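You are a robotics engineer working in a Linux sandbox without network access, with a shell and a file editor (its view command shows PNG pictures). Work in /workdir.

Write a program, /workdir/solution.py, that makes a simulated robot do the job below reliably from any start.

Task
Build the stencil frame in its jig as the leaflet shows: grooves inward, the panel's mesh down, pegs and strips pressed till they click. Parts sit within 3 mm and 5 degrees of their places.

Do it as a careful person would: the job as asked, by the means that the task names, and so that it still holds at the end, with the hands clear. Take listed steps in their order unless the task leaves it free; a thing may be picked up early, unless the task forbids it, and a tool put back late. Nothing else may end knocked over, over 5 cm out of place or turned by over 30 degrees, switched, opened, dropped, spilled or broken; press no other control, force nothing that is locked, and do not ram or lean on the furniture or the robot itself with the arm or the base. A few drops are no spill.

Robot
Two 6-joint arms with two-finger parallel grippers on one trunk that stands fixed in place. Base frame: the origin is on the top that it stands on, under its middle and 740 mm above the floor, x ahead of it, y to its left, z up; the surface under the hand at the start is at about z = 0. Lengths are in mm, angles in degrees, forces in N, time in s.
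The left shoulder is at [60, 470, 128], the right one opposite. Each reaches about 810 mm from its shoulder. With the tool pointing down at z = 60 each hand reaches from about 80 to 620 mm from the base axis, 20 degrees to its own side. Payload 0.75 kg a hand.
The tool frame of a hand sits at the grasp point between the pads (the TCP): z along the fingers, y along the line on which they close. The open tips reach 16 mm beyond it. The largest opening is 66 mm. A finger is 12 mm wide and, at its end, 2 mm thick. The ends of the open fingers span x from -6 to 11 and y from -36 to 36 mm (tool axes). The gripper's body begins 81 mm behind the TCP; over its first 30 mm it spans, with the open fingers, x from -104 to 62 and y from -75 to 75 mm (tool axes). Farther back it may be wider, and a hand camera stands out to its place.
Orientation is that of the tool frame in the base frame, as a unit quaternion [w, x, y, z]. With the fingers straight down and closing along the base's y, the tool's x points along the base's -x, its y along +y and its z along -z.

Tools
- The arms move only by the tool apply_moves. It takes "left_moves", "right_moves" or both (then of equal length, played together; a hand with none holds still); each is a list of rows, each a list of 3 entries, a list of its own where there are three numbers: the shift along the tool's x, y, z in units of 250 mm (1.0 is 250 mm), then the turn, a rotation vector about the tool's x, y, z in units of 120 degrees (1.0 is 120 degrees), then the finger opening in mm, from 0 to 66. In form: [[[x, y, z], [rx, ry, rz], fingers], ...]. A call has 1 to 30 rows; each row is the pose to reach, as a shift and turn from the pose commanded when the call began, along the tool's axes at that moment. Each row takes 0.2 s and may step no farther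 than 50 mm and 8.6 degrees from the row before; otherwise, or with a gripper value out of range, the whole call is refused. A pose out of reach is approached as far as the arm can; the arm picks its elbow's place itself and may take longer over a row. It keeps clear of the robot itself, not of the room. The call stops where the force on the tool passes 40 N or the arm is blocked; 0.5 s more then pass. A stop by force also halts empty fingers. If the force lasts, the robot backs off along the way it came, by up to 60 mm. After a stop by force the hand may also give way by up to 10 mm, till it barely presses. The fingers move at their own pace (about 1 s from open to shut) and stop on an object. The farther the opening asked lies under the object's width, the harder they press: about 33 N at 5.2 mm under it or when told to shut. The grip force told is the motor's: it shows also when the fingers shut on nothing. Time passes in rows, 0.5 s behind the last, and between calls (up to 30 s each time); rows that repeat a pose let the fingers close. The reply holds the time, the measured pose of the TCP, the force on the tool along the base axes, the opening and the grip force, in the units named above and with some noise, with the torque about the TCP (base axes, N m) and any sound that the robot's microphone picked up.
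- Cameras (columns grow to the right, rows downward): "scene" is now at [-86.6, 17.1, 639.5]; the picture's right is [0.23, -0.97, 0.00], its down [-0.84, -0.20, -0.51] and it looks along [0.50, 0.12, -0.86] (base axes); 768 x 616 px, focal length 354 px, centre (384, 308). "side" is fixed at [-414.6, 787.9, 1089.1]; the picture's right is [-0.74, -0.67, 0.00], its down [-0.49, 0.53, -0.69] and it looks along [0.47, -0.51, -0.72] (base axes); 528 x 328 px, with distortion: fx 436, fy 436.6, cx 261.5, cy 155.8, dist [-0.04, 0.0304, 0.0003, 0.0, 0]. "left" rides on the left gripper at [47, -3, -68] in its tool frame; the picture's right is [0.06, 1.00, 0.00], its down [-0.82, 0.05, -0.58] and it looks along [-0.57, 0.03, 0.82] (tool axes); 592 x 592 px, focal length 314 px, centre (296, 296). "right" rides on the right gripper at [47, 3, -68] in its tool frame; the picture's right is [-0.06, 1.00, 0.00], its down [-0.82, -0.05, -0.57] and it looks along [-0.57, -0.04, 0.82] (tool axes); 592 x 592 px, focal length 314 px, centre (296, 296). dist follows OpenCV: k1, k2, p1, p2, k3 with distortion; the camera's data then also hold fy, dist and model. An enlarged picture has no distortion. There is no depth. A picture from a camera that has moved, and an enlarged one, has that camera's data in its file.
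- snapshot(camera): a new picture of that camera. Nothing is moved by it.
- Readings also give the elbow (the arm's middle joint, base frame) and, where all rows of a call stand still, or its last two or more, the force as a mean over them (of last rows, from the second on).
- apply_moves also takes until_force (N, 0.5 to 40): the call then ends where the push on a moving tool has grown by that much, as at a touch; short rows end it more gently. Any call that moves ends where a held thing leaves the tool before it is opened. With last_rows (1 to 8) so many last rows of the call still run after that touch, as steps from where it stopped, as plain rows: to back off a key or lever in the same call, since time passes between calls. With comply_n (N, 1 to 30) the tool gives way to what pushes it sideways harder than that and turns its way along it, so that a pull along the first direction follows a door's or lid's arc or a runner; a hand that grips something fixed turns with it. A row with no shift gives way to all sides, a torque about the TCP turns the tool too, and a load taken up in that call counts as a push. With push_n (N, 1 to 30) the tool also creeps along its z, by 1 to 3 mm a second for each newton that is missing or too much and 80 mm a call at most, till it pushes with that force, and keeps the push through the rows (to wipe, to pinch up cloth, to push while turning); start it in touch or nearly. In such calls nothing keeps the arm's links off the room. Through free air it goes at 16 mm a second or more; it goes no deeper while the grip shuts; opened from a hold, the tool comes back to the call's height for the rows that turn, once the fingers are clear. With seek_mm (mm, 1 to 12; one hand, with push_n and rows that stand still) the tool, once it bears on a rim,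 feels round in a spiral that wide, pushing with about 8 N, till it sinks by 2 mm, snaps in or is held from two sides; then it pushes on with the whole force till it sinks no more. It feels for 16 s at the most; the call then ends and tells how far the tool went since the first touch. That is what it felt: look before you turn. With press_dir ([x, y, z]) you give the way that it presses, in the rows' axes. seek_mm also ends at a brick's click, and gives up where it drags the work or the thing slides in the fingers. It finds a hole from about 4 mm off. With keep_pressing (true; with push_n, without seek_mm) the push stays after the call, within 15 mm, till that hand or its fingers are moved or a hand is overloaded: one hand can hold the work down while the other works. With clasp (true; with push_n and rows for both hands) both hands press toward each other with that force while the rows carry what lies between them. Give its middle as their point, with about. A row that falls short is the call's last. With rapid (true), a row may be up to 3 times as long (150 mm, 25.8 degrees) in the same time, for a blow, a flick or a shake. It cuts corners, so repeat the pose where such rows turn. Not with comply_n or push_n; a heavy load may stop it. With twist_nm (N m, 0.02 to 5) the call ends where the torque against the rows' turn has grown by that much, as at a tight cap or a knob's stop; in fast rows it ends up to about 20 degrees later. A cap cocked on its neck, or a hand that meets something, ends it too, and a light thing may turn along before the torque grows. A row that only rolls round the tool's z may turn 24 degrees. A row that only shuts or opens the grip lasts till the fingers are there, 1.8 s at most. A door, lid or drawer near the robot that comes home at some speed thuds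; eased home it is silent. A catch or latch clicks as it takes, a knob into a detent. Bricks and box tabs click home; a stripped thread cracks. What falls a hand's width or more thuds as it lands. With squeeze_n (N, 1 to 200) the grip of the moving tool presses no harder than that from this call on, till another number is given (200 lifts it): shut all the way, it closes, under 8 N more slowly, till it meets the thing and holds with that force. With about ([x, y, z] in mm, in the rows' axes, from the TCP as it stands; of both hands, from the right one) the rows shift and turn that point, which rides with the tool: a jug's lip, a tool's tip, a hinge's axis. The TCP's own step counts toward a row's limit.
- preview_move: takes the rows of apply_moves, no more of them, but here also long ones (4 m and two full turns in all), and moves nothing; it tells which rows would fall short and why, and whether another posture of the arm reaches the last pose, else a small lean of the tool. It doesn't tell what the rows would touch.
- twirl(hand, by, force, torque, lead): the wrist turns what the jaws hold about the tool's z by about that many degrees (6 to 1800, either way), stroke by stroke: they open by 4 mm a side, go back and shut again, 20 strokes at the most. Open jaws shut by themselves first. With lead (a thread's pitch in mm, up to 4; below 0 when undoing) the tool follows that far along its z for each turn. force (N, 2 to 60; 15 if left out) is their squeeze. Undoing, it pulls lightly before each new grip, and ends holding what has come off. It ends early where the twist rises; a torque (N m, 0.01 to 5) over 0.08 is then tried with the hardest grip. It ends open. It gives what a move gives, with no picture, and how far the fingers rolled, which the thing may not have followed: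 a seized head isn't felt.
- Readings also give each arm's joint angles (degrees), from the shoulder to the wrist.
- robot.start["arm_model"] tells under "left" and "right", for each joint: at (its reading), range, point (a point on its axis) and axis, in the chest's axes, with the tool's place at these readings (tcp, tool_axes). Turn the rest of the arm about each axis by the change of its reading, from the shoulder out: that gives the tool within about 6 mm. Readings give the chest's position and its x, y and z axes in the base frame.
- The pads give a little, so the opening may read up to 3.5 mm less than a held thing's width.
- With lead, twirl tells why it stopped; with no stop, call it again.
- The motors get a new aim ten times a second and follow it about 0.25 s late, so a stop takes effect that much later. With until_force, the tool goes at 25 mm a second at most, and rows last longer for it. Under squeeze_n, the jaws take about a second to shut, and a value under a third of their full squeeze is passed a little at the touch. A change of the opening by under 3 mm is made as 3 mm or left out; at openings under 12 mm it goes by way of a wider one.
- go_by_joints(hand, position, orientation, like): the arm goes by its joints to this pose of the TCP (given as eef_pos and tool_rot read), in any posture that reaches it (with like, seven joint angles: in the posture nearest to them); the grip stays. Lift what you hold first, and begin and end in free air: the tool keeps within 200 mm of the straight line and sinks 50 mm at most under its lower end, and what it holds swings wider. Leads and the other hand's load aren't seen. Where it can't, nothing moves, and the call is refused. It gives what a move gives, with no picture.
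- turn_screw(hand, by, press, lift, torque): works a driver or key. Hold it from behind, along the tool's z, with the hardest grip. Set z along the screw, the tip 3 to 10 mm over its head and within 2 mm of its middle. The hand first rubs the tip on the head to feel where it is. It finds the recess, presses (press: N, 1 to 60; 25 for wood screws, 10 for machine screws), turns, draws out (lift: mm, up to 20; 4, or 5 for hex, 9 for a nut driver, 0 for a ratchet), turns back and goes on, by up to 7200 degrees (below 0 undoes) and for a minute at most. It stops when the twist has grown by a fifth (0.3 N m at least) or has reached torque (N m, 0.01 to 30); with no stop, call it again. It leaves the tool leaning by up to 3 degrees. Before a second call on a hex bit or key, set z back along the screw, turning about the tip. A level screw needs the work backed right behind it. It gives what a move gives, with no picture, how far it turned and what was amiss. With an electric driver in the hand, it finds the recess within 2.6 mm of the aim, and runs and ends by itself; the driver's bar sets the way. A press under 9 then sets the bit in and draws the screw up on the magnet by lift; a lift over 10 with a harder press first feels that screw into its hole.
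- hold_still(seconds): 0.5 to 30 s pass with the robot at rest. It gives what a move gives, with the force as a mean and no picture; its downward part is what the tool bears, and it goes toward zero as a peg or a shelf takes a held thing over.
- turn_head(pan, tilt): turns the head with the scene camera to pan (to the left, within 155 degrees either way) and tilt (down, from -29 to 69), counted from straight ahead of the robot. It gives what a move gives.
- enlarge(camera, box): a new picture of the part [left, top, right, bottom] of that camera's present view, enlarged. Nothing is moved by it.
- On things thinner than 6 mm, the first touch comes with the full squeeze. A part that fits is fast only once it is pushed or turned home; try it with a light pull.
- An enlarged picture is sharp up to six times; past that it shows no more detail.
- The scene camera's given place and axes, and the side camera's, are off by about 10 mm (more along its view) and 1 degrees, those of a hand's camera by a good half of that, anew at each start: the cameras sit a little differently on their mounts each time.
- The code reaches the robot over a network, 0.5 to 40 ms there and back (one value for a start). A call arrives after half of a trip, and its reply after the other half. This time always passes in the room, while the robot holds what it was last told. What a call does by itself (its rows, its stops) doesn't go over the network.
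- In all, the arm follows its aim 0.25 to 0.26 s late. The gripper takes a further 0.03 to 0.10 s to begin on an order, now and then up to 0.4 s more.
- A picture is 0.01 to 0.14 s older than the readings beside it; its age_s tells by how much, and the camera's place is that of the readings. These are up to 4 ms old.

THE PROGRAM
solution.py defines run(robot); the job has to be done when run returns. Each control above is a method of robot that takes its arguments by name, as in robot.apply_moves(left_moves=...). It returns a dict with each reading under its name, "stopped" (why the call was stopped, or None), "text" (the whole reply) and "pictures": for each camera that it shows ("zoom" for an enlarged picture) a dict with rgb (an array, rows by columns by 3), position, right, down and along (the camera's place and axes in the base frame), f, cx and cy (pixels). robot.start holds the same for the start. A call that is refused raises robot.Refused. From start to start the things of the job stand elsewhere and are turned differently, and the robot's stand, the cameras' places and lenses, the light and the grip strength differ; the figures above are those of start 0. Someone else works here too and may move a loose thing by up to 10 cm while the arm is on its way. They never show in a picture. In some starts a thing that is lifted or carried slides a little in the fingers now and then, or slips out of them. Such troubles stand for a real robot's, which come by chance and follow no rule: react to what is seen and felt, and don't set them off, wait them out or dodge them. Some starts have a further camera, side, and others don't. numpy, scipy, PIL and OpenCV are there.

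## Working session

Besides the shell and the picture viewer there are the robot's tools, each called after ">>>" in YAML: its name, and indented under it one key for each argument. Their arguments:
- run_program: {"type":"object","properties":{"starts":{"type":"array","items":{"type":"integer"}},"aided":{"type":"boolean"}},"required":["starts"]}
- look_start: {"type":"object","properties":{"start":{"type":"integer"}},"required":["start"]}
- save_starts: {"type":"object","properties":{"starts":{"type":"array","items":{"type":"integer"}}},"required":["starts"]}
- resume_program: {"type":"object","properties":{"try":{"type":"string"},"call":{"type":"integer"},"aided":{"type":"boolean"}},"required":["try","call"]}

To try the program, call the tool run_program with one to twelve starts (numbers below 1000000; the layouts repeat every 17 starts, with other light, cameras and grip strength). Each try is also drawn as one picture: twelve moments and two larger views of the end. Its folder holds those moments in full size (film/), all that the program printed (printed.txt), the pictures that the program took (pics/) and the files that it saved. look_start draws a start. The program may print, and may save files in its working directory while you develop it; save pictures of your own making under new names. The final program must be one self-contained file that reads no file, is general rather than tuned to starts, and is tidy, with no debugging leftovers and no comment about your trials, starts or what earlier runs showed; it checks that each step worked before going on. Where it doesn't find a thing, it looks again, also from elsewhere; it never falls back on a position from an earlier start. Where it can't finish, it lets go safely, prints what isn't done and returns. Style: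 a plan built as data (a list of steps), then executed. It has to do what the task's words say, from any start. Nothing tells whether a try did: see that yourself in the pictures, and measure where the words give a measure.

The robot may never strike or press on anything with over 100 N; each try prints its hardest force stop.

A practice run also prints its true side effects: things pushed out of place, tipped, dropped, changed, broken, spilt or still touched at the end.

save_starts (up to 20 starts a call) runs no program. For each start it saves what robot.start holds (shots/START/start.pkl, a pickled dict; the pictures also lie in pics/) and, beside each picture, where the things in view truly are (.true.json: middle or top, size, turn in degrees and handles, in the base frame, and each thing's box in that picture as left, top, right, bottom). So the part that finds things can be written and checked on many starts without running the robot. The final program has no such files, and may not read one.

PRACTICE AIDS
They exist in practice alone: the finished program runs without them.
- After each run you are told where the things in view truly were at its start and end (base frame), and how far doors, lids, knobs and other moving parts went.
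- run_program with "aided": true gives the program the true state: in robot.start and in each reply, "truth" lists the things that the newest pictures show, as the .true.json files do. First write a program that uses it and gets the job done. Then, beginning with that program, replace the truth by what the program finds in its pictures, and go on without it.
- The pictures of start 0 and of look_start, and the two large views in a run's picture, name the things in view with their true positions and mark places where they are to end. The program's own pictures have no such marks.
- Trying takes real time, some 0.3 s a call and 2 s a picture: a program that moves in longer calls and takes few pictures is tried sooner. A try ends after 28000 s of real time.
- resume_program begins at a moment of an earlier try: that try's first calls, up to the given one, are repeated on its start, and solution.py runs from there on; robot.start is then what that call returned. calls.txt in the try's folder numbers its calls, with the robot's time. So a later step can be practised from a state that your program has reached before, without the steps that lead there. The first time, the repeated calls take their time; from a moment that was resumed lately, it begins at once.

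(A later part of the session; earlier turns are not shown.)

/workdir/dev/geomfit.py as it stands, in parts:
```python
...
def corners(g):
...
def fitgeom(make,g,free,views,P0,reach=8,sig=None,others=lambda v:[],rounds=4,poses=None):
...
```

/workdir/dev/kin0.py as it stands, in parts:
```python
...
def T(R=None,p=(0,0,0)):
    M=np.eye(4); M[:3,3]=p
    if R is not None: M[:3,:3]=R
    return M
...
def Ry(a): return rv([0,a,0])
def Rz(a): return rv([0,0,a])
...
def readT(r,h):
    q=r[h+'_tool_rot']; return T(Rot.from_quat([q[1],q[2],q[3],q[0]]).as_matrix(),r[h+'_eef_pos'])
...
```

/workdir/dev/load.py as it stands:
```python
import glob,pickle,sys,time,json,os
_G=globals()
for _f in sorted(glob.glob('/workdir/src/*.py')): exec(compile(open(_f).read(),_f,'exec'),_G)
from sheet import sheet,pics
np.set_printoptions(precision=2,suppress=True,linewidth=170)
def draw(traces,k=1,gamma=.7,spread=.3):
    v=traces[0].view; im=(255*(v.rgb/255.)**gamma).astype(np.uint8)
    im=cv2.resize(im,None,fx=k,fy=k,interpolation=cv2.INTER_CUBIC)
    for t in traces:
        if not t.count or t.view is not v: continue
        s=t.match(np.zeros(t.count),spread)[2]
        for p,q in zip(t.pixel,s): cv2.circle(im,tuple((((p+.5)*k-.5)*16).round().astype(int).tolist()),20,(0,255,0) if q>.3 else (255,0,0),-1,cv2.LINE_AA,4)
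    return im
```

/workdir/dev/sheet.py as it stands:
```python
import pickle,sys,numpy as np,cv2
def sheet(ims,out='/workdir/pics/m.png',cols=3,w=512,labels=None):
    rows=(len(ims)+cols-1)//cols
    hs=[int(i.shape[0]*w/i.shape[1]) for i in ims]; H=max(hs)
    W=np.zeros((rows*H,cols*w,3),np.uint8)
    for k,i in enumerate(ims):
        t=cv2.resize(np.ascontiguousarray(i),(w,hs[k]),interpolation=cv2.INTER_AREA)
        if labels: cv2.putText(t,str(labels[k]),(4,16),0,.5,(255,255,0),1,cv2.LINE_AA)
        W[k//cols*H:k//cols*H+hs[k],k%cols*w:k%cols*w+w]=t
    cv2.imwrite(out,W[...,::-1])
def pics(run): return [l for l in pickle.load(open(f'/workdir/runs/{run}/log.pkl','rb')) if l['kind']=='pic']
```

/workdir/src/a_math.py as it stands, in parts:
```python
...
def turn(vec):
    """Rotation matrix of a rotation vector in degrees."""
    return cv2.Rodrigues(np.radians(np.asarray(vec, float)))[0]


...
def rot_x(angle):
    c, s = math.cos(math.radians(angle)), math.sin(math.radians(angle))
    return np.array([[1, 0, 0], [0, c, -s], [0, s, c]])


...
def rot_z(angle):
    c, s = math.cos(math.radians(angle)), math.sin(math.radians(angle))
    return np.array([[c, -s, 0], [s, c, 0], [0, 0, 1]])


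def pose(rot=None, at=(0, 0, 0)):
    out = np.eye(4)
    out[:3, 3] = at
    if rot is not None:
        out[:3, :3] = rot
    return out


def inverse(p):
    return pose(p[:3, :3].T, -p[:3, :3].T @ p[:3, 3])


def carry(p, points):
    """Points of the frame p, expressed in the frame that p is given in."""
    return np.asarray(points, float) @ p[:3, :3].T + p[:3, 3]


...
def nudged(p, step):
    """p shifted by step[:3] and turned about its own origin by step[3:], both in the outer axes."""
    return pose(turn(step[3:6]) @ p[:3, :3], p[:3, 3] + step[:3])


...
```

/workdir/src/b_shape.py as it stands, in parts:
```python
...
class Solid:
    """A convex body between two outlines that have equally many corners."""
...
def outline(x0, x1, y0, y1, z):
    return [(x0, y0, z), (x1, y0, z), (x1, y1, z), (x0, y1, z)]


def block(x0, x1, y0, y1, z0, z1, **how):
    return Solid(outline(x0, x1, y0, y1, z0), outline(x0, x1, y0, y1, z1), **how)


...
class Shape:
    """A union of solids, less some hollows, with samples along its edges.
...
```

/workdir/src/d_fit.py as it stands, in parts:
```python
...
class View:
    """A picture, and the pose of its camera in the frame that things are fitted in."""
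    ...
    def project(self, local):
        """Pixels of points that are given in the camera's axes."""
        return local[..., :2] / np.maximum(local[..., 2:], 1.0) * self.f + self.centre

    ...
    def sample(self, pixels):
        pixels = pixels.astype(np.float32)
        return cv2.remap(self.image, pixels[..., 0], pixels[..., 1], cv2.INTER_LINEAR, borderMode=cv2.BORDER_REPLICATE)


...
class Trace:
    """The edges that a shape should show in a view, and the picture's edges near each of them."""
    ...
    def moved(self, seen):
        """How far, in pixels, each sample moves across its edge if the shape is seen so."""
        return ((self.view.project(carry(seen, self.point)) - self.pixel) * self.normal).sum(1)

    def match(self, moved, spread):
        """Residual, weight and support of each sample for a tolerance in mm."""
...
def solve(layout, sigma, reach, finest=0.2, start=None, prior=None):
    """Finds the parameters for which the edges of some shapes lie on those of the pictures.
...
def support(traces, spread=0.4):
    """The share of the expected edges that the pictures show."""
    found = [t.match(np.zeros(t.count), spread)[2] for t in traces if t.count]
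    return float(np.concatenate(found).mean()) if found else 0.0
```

View /workdir/pics/m.png

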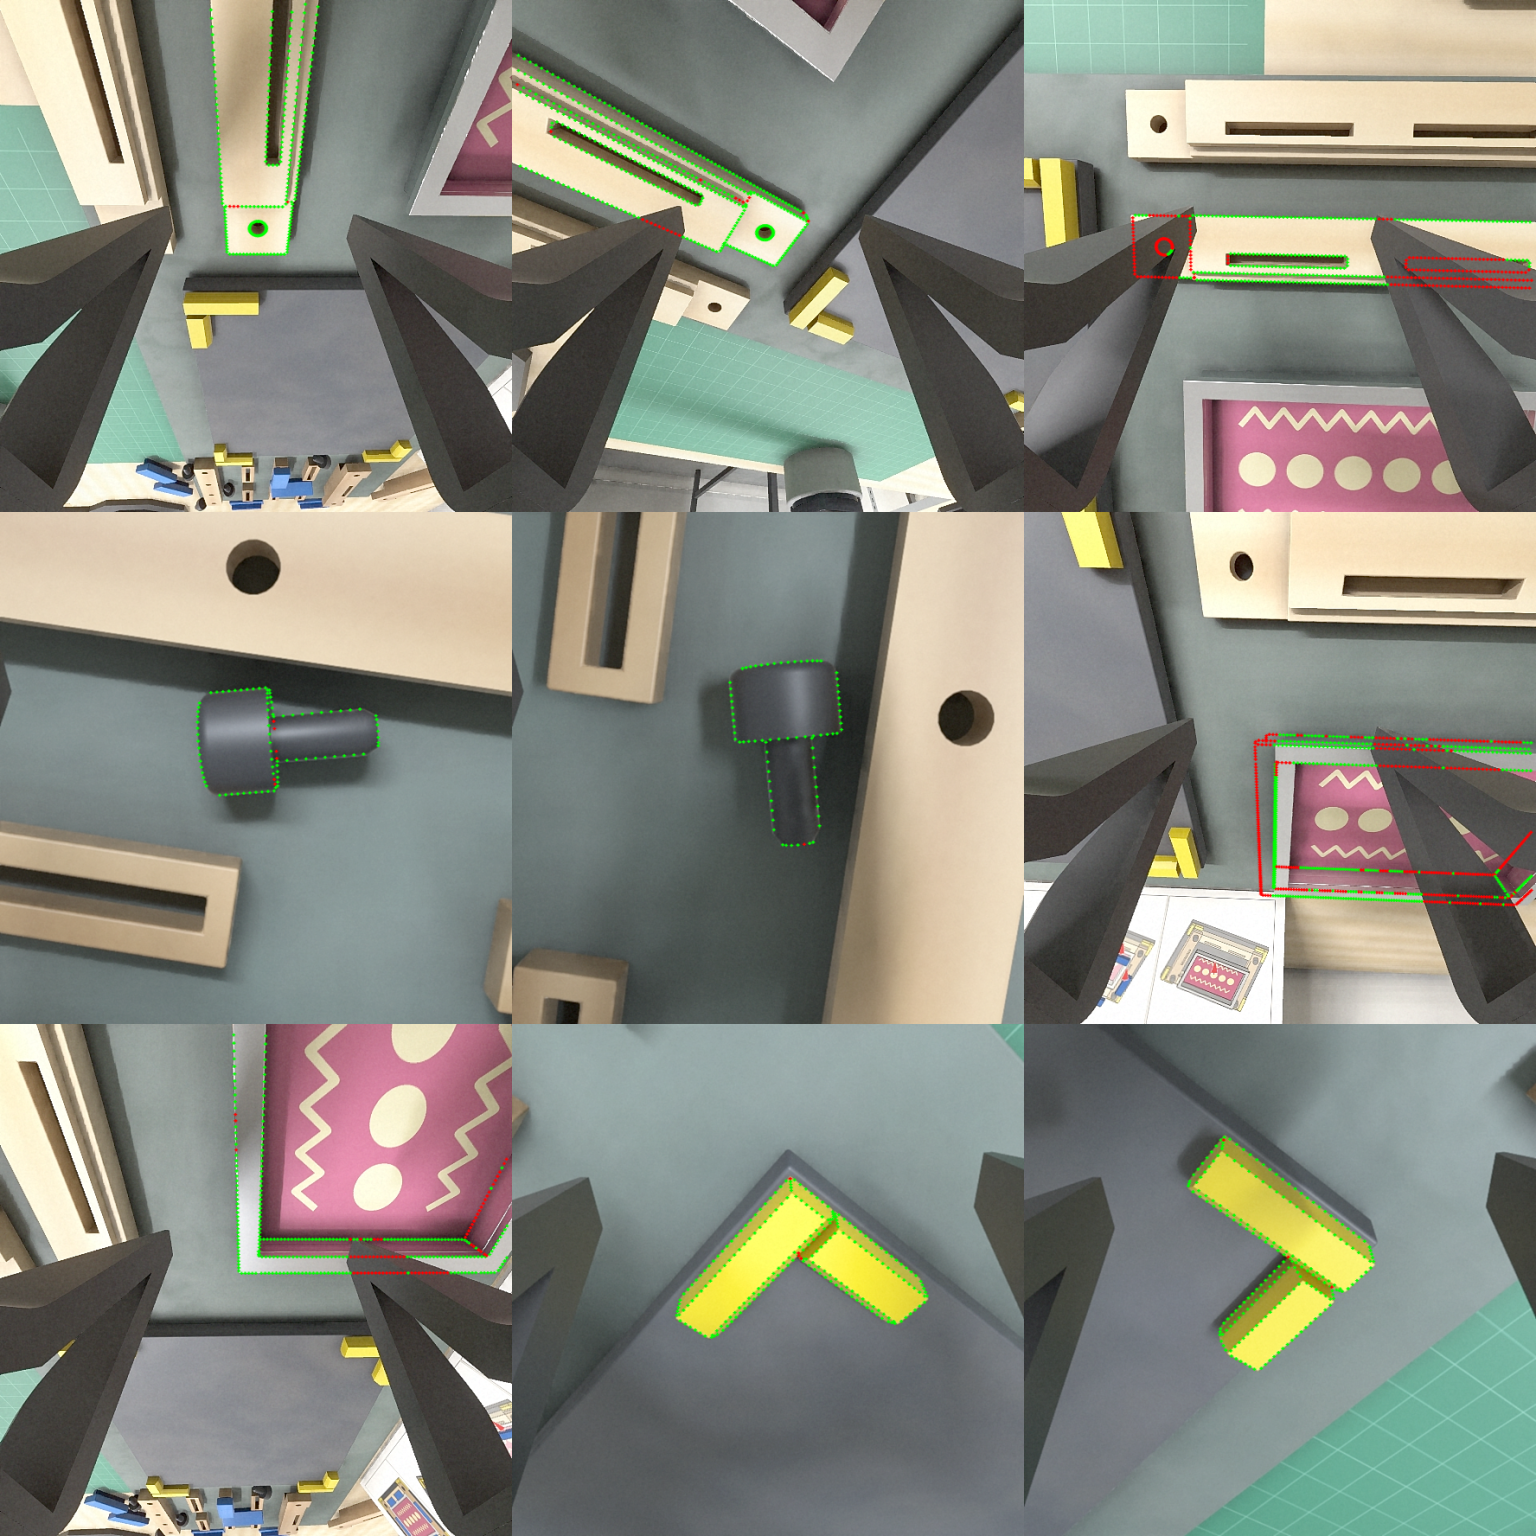

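```bash
cd /workdir; cat > /tmp/a.py <<'E'
import sys; sys.path.insert(0,'/workdir/dev')
from geomfit import *
P=pics('006_start2'); V=[View(p['pic']) for p in P]
g,s,t=fitgeom(shortbar,dict(u=65.5,e=71,sl=30,sy=4.8,sw=2.6,mid=0,rd=6,rw=5,hx=83,hr=4.3),['u','e','sl','sy','sw','mid','rd','rw','hx','hr'],[V[i] for i in(16,17,18,20,19,21)],pose(rot_z(-90),[448,-215,19]))
def prof(v,S,a,b,n=33):
    p=np.linspace(a,b,n); px=v.project(carry(S,p)); v.image=v.rgb.astype(np.float32)
    print(a,b,'px/mm %.1f'%(norm(px[-1]-px[0])/norm(p[-1]-p[0]))); print(v.sample(px[None])[0,:,0].astype(int))
prof(V[20],s[3],np.array([-10,1,10.]),np.array([-10,9,10.]))
prof(V[21],s[5],np.array([-83,-6,10.]),np.array([-83,6,10.]),49)
prof(V[21],s[5],np.array([-83,-19,10.]),np.array([-83,-15,10.]),17)
prof(V[21],s[5],np.array([-83,15,10.]),np.array([-83,19,10.]),17)
g,s,t=fitgeom(longbar,dict(u=95.5,sx=45,sl=30,sy=4.8,sw=2.6,mid=0,rd=6,rw=5,hx=113,hr=4.3),['u','sx','sl','sy','sw','mid','rd','rw','hx','hr'],[V[i] for i in(30,32,34,36,31,33,35,37)],pose(rot_z(-90),[299,380,19]))
prof(V[32],s[1],np.array([60,1,10.]),np.array([60,9,10.]))
prof(V[33],s[5],np.array([113,-6,0.]),np.array([113,6,0.]),49)
prof(V[33],s[5],np.array([113,-19,0.]),np.array([113,-15,0.]),17)
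prof(V[33],s[5],np.array([113,15,0.]),np.array([113,19,0.]),17)
sheet([V[21].rgb[0:300,100:400],V[33].rgb[0:300,150:450],V[1].rgb[80:230,210:360]],w=500)
E
time python3 /tmp/a.py
```

```text
{'u': '65.26+-0.06', 'e': '71.02+-0.06', 'sl': '30.96+-0.08', 'sy': '4.85+-0.03', 'sw': '2.65+-0.02', 'mid': '0.28+-0.09', 'rd': '6.07+-0.06', 'rw': '4.82+-0.02', 'hx': '83.02+-0.03', 'hr': '4.27+-0.01'} [0.46, 0.93, 0.55, 0.93, 0.73, 0.93]
[-10.   1.  10.] [-10.   9.  10.] px/mm 3.5
[194 194 194 189 157 104  51  24  24  27  25  26  27  28  28  29  29  30  30  31  32  32  31  30  31  64 104 122 136 163 190 190 187]
[-83.  -6.  10.] [-83.   6.  10.] px/mm 4.8
[138 137 138 139 140 139 117  77  53  43  39  37  33  30  26  24  24  23  21  19  17  17  18  17  17  19  25  29  30  32  35  38  40  42  46  47  48  50  52  56  62  73
 106 132 134 134 136 137 137]
[-83. -19.  10.] [-83. -15.  10.] px/mm 4.8
[ 95  94  96  96  92  92  91 103 156 193 190 189 190 190 187 187 186]
[-83.  15.  10.] [-83.  19.  10.] px/mm 4.8
[135 134 133 132 132 133 135 125  84  51  48  49  48  47  45  49  48]
{'u': '94.81+-0.05', 'sx': '45.12+-0.06', 'sl': '30.44+-0.05', 'sy': '5.03+-0.02', 'sw': '3.09+-0.01', 'mid': '-0.14+-0.05', 'rd': '5.03+-0.04', 'rw': '4.94+-0.02', 'hx': '112.97+-0.03', 'hr': '4.51+-0.01'} [0.6, 0.98, 0.92, 0.56, 0.77, 0.97, 0.91, 0.74]
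[60.  1. 10.] [60.  9. 10.] px/mm 3.0
[190 193 192 182  65  24  25  30  32  30  29  31  33  33  33  34  40  46  53  63  72  77  84  98 105 106 103  99 133 190 227 217 215]
[113.  -6.   0.] [113.   6.   0.] px/mm 4.4
[224 223 222 221 217 192 133  90  88  82  76  72  68  66  61  58  58  57  56  52  51  52  48  43  48  49  48  47  48  50  52  56  56  52  56  57  67  73  79  88  99 107
 173 231 229 219 222 221 223]
[113. -19.   0.] [113. -15.   0.] px/mm 4.4
[ 82  81  81  83  85  83  80  75 179 237 240 230 229 229 231 234 234]
[113.  15.   0.] [113.  19.   0.] px/mm 4.3
[238 238 237 239 240 242 244 229 142  43  40  41  42  40  38  37  37]
real	0m16.475s
user	0m18.385s
sys	0m0.204s
```

View /workdir/pics/m.png

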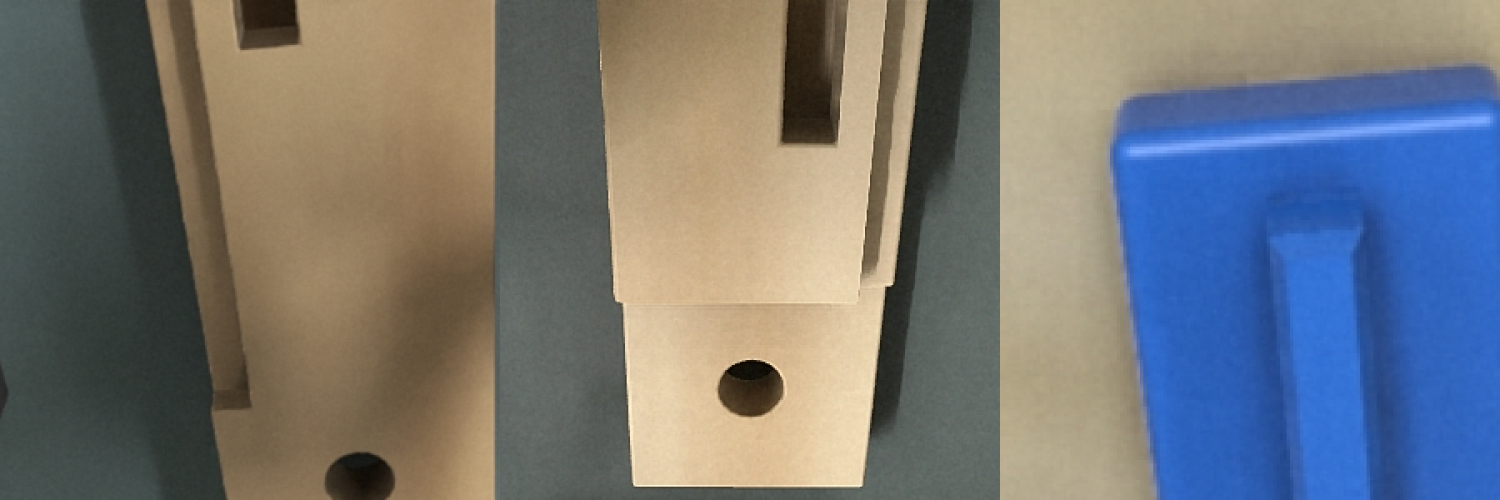

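```bash
cd /workdir
cat > /tmp/a.py <<'E'
import sys; sys.path.insert(0,'/workdir/dev')
from geomfit import *
P=pics('006_start2'); V=[View(p['pic']) for p in P]
g,s,t=fitgeom(strip,dict(cap=8,w=11.5,tl=30,tw=2.75,bot=8.5,ch=1.5,tl2=29.6,tw2=2),['cap','w','tl','tw','bot','ch','tl2','tw2'],[V[i] for i in(1,3,5)],pose(rot_z(12)@rot_x(180),[432,-396,8.5]))
def st(v,b):
    im=v.rgb[b[1]:b[3],b[0]:b[2]].astype(float); im=cv2.resize(im,None,fx=5,fy=5,interpolation=cv2.INTER_CUBIC)[...,2]
    lo,hi=np.percentile(im,[3,90]); return np.repeat(np.clip((im-lo)/(hi-lo)*255,0,255).astype(np.uint8)[...,None],3,2)
sheet([st(V[1],(260,110,360,210)),st(V[3],(400,190,500,290)),st(V[5],(340,130,440,230))],w=420)
E
time python3 /tmp/a.py
```

```text
{'cap': '7.91+-0.08', 'w': '11.46+-0.01', 'tl': '30.28+-0.06', 'tw': '2.20+-0.01', 'bot': '8.48+-0.10', 'ch': '1.43+-10.00', 'tl2': '30.56+-0.07', 'tw2': '1.84+-0.01'} [0.79, 0.65, 0.85]
real	0m2.512s
user	0m2.270s
sys	0m0.268s
```

View /workdir/pics/m.png

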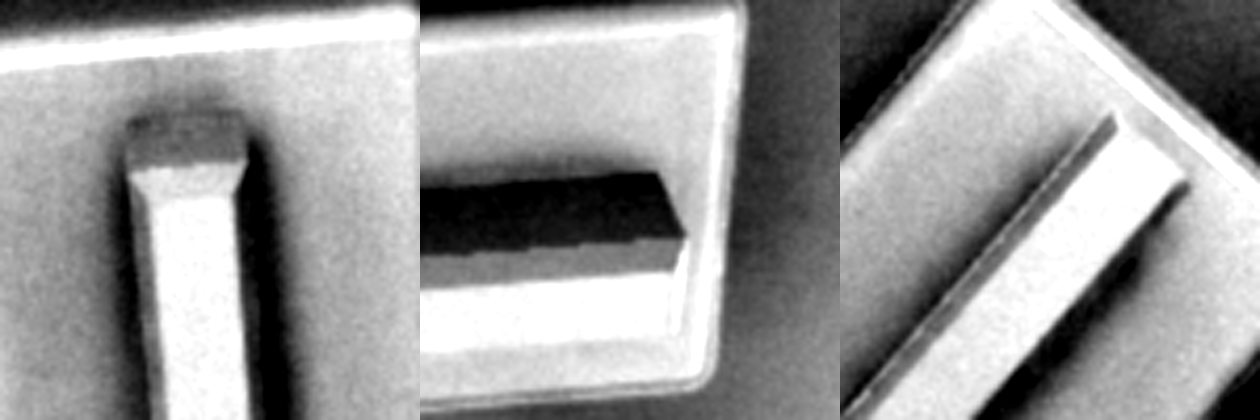

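```bash
cd /workdir; cat >> dev/geomfit.py <<'E'
def loadpic(path):
    d=json.load(open(path+'.json')); d['rgb']=cv2.imread(path+'.png')[...,::-1].copy(); return d
def fitmulti(makes,g,free,groups,spreads=(3,2,1.5,1,.6,.4,.3,.2,.15,.15)):
    """groups: list of [views, seen]; all shapes share the frame"""
    from scipy.spatial import cKDTree
    g=dict(g)
    for spread in spreads:
        n=len(free); N=n+6*len(groups); A=np.eye(N)*1e-2; b=np.zeros(N); trs=[]
        shapes=[m(g) for m in makes]; var=[[m({**g,k:g[k]+.004}) for k in free] for m in makes]
        for i,(vs,seen) in enumerate(groups):
          for v in vs:
            row=[]
            for sh,shs in zip(shapes,var):
                t=Trace(v,sh,seen,[(o,seen,-.1) for o in shapes if o is not sh],2.5*spread,most=1000); row.append(t)
                if not t.count: continue
                J=np.zeros((t.count,N))
                for k,s2 in enumerate(shs):
                    j=cKDTree(s2.edges).query(sh.edges[t.index])[1]; d=s2.edges[j]-sh.edges[t.index]; d[np.abs(d).max(1)>.03]=0
                    J[:,k]=(((v.project(carry(seen,t.point+d[:,:3]))-t.pixel)*t.normal).sum(1)+d[:,10]*t.scale)/.004
                for k in range(6):
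                    d=np.zeros(6); d[k]=.01; J[:,n+6*i+k]=t.moved(nudged(seen,d))/.01
                m,w,_=t.match(np.zeros(t.count),spread); A+=J.T@(J*w[:,None]); b+=J.T@(w*m)
            trs.append(row)
        x=np.linalg.solve(A,b)
        for k,a in enumerate(free): g[a]+=x[k]
        for i,G in enumerate(groups): G[1]=nudged(G[1],x[n+6*i:n+6*i+6])
    sd=np.sqrt(np.diag(np.linalg.inv(A)))
    print({a:'%.2f+-%.2f'%(g[a],sd[k]) for k,a in enumerate(free)},[round(support(t),2) for t in trs])
    return g,trs
E
cat > /tmp/a.py <<'E'
import sys; sys.path.insert(0,'/workdir/dev')
from geomfit import *
S=[View(loadpic('runs/002_start6/pics/%03d_zoom'%i)) for i in (7,9,11,12,10)]
P=pics('006_start2'); V=[View(p['pic']) for p in P]
# frame: part axes (x = -world y, y = world x)
def racks(g):
    S=[];H=[]
    for x in (235,355):
        for y in (-75,-28,19):
            x1=x+g['dx']; y1=y+g['dy']
            S.append(block(x1-g['rl'],x1+g['rl'],y1-g['rw'],y1+g['rw'],9,g['rz'])); H.append(block(x1-g['hl'],x1+g['hl'],y1-g['hw'],y1+g['hw'],10,g['rz']))
    S.append(block(g['px']-g['pl'],g['px']+g['pl'],g['py']-g['pw'],g['py']+g['pw'],9,g['pz']))
    return Shape(S,H,[rim(g['px']+k*g['ps'],g['py'],g['pz'],4.5,1,-1,count=16) for k in(-1.5,-.5,.5,1.5)],colour='wood',step=3)
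def base(g): return Shape([block(-146,146,-116,116,9,g['z0'],bevel=.8),block(-g['bl'],g['bl'],-g['bw'],g['bw'],0,9,bevel=.8)],step=6)
g=dict(xi=131,xo=144.4,yi=101,yo=114.4,z0=22.8,zt=32,cw=3,cd=4.3,y0=69.5,y1=114.4,x0=99.5,x1=130.2,dx=0,dy=0,rl=36,rw=8.5,rz=21,hl=31,hw=3.2,px=295,pl=110,py=-130,pw=15,pz=23,ps=60,bl=440,bw=165)
c=corners(g); r=racks(g); bs=base(g)
def init(vs,F,shapes,reach=12):
    s0=inverse(vs[0].camera)@F
    f=lambda x:[(v,s,pose(turn(x[3:]),x[:3])@s0,[]) for v in vs for s in shapes]
    best=max((solve(f,[10,10,10,2,2,2],reach,start=[0,0,0,a,b,0]) for a in(-2,0,2) for b in (-2,0,2)),key=lambda r:support(r[2],1))
    print(support(best[2],1),best[0]); return [vs,f(best[0])[0][2]]
G=[init(S,pose(rot_z(-90),[370,-120,0]),[c,r],16)]
F=pose(rot_z(-90),[370,80,0])
G+=[init([V[i],V[i+1]],F,[c,r,bs],8) for i in (6,10,12,14,22,24,26,28)]
g,trs=fitmulti([corners,racks,base],g,[k for k in g if k not in('zt',)],G)
sheet([draw(trs[i]) for i in (0,1,2,3,5,17)],cols=3,w=512)
E
time python3 /tmp/a.py
```

```text
0.7142391803475514 [-2.49  9.24  4.11  0.88 -0.85 -0.53]
0.6204440354562788 [ 3.32 -4.44 -0.15 -1.11  0.98 -1.59]
0.49243772472395575 [ 3.   -3.73  1.65 -0.82  0.44 -1.45]
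0.42478407248818295 [13.41  0.72 -1.06  0.12 -1.93 -2.07]
0.5574334887816171 [ 3.12 -3.15  0.7  -0.63  0.65 -1.93]
0.5446680097421512 [ 4.63 -2.65  0.54 -0.93  0.78 -1.46]
0.5402566559696963 [ 1.02  0.22  1.67  0.53  0.93 -1.79]
0.5871590211820141 [ 5.71 -3.75  1.93 -0.56  0.1  -1.18]
0.6050848038079988 [ 3.6  -0.92  1.68 -0.35  0.49 -1.84]
{'xi': '130.98+-0.02', 'xo': '144.18+-0.02', 'yi': '100.93+-0.02', 'yo': '114.09+-0.02', 'z0': '22.87+-0.03', 'cw': '2.98+-0.02', 'cd': '4.21+-0.03', 'y0': '69.88+-0.03', 'y1': '114.06+-0.03', 'x0': '99.97+-0.03', 'x1': '130.14+-0.03', 'dx': '0.18+-0.03', 'dy': '0.04+-0.02', 'rl': '35.88+-0.01', 'rw': '8.91+-0.01', 'rz': '19.47+-0.02', 'hl': '31.21+-0.02', 'hw': '3.22+-0.01', 'px': '294.67+-0.04', 'pl': '103.74+-0.04', 'py': '-134.99+-0.02', 'pw': '14.09+-0.01', 'pz': '22.62+-0.03', 'ps': '58.48+-0.03', 'bl': '439.98+-0.05', 'bw': '164.76+-0.02'} [0.65, 0.79, 0.76, 0.8, 0.86, 0.56, 0.77, 0.59, 0.94, 0.65, 0.86, 0.58, 0.84, 0.48, 0.92, 0.45, 0.82, 0.42, 0.71, 0.57, 0.82]
real	0m55.055s
user	1m3.074s
sys	0m0.355s
```

View /workdir/pics/m.png

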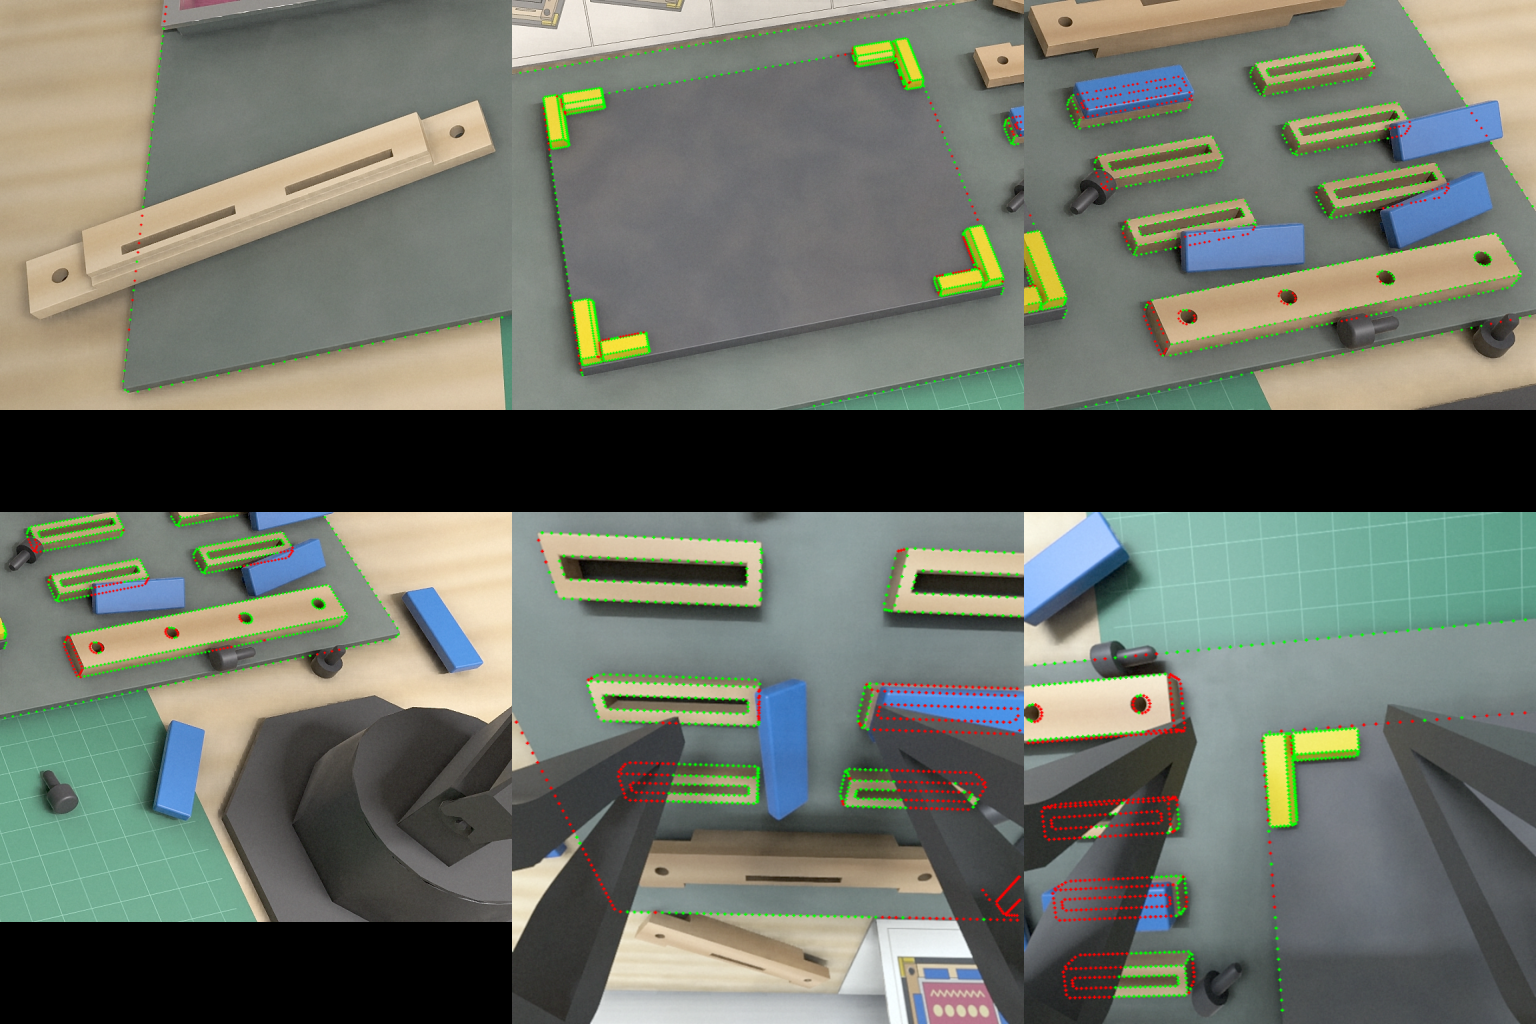

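```bash
cd /workdir
cat > /tmp/a.py <<'E'
import sys; sys.path.insert(0,'/workdir/dev')
from geomfit import *
import kin0
P=pics('007_start2')
def fingers(g,w):
    S=[]
    for s in(1,-1):
        m=np.array([1,s,1]); o=w/2+g['c']
        so=Solid(np.array(outline(g['b0'],g['b1'],o+g['bi'],o+g['bo'],-24))*m,np.array(outline(-g['t'],g['t'],o,o+g['tt'],16))*m)
        so.edges=so.edges[4:]; S.append(so)
    return Shape(S,colour='black',step=1.)
g=dict(t=4,tt=2,c=0,b0=-16,b1=13,bi=1.5,bo=13)
def rel(p,h): return inverse(View(p['pic']).told)@kin0.readT(p['r'],h)
G=[]
def init(ps,h,reach,sg):
    vs=[View(p['pic']) for p in ps]; ws=[p['r'][h+'_grip_width'] for p in ps]; s0=rel(ps[0],h); shs=[fingers(g,w) for w in ws]
    f=lambda x:[(v,s,nudged(s0,x),[]) for v,s in zip(vs,shs)]
    best=max((solve(f,sg,reach,start=[a,b,0,0,0,0],finest=.4) for a in(-reach,0,reach) for b in (-reach,0,reach)),key=lambda r:support(r[2],1))
    print(round(support(best[2],1),2),best[0],ws); return [vs,ws,f(best[0])[0][2],s0,np.array(sg,float)]
G.append(init(P[0:8],'left',4,[5,5,5,.4,.4,.4])); G.append(init(P[8:16],'right',4,[5,5,5,.4,.4,.4]))
for i in (16,18,20,22,24): G.append(init(P[i+1:i+2],'right',8,[15,15,15,3,3,3]))
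from scipy.spatial import cKDTree
free=list(g)
for spread in (2,1.5,1,1,.6,.4,.3,.2,.15,.1):
    n=len(free); N=n+6*len(G); A=np.eye(N)*1e-3; b=np.zeros(N); trs=[]
    for i,(vs,ws,seen,s0,sg) in enumerate(G):
        sl=slice(n+6*i,n+6*i+6); A[sl,sl]+=np.diag(sg**-2.)*100; b[sl]-=gap(s0,seen)/sg**2*100
        for v,w in zip(vs,ws):
            sh=fingers(g,w); t=Trace(v,sh,seen,[],2.5*spread,most=1000); trs.append(t); J=np.zeros((t.count,N))
            for k,a in enumerate(free):
                s2=fingers({**g,a:g[a]+.004},w); j=cKDTree(s2.edges).query(sh.edges[t.index])[1]; d=s2.edges[j]-sh.edges[t.index]; d[np.abs(d).max(1)>.03]=0
                J[:,k]=((v.project(carry(seen,t.point+d[:,:3]))-t.pixel)*t.normal).sum(1)/.004
            for k in range(6):
                d=np.zeros(6); d[k]=.01; J[:,n+6*i+k]=t.moved(nudged(seen,d))/.01
            m,wt,_=t.match(np.zeros(t.count),spread); wt=wt*np.where(t.contour,1,.1); A+=J.T@(J*wt[:,None]); b+=J.T@(wt*m)
    x=np.linalg.solve(A,b)
    for k,a in enumerate(free): g[a]+=x[k]
    for i,q in enumerate(G): q[2]=nudged(q[2],x[n+6*i:n+6*i+6])
print({a:round(v,2) for a,v in g.items()},[round(support([t]),2) for t in trs])
for q in G[:2]: print(inverse(q[2])[:3,3],inverse(q[3])[:3,3],gap(q[3],q[2]))
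sheet([draw([trs[i]],gamma=.5) for i in (0,5,11,16,18,20)],cols=3,w=512)
E
time python3 /tmp/a.py
```

```text
0.88 [ 0.37 -2.59  4.48 -2.43  0.33 -0.44] [65.9, 65.9, 49.9, 33.9, 23.0, 23.0, 12.2, 0.0]
0.9 [ 3.38 -6.49 -2.24 -1.54  0.39 -0.19] [65.9, 65.9, 49.9, 33.9, 23.0, 23.0, 12.2, 0.0]
0.91 [-10.12   9.05 -12.34  -1.98  -1.37  -6.42] [65.9]
0.73 [ -6.88   1.45 -13.8  -18.51  -5.45  -3.98] [65.9]
0.8 [ -3.47  -5.04  -8.19 -11.32  -2.51  -1.68] [65.9]
0.61 [  2.8   18.93 -56.29  -0.84   1.77   0.74] [65.9]
0.95 [-4.94  3.33 13.16 -2.82  4.27 -3.71] [65.9]
{'t': np.float64(4.95), 'tt': np.float64(2.08), 'c': np.float64(-0.01), 'b0': np.float64(-18.02), 'b1': np.float64(13.85), 'bi': np.float64(3.62), 'bo': np.float64(17.37)} [0.87, 0.86, 0.84, 0.84, 0.86, 0.84, 0.85, 0.5, 0.87, 0.88, 0.89, 0.87, 0.86, 0.84, 0.88, 0.54, 0.4, 0.28, 0.59, 0.2, 0.83]
[ 47.29  -5.13 -73.15] [ 45.83  -4.39 -68.78] [ 0.51 -1.17  4.45 -0.08 -0.08 -0.39]
[ 41.81   0.01 -68.96] [ 46.9    3.5  -68.15] [ 3.45 -5.07 -2.4   0.19  0.2  -0.16]
real	0m22.908s
user	0m22.576s
sys	0m0.296s
```

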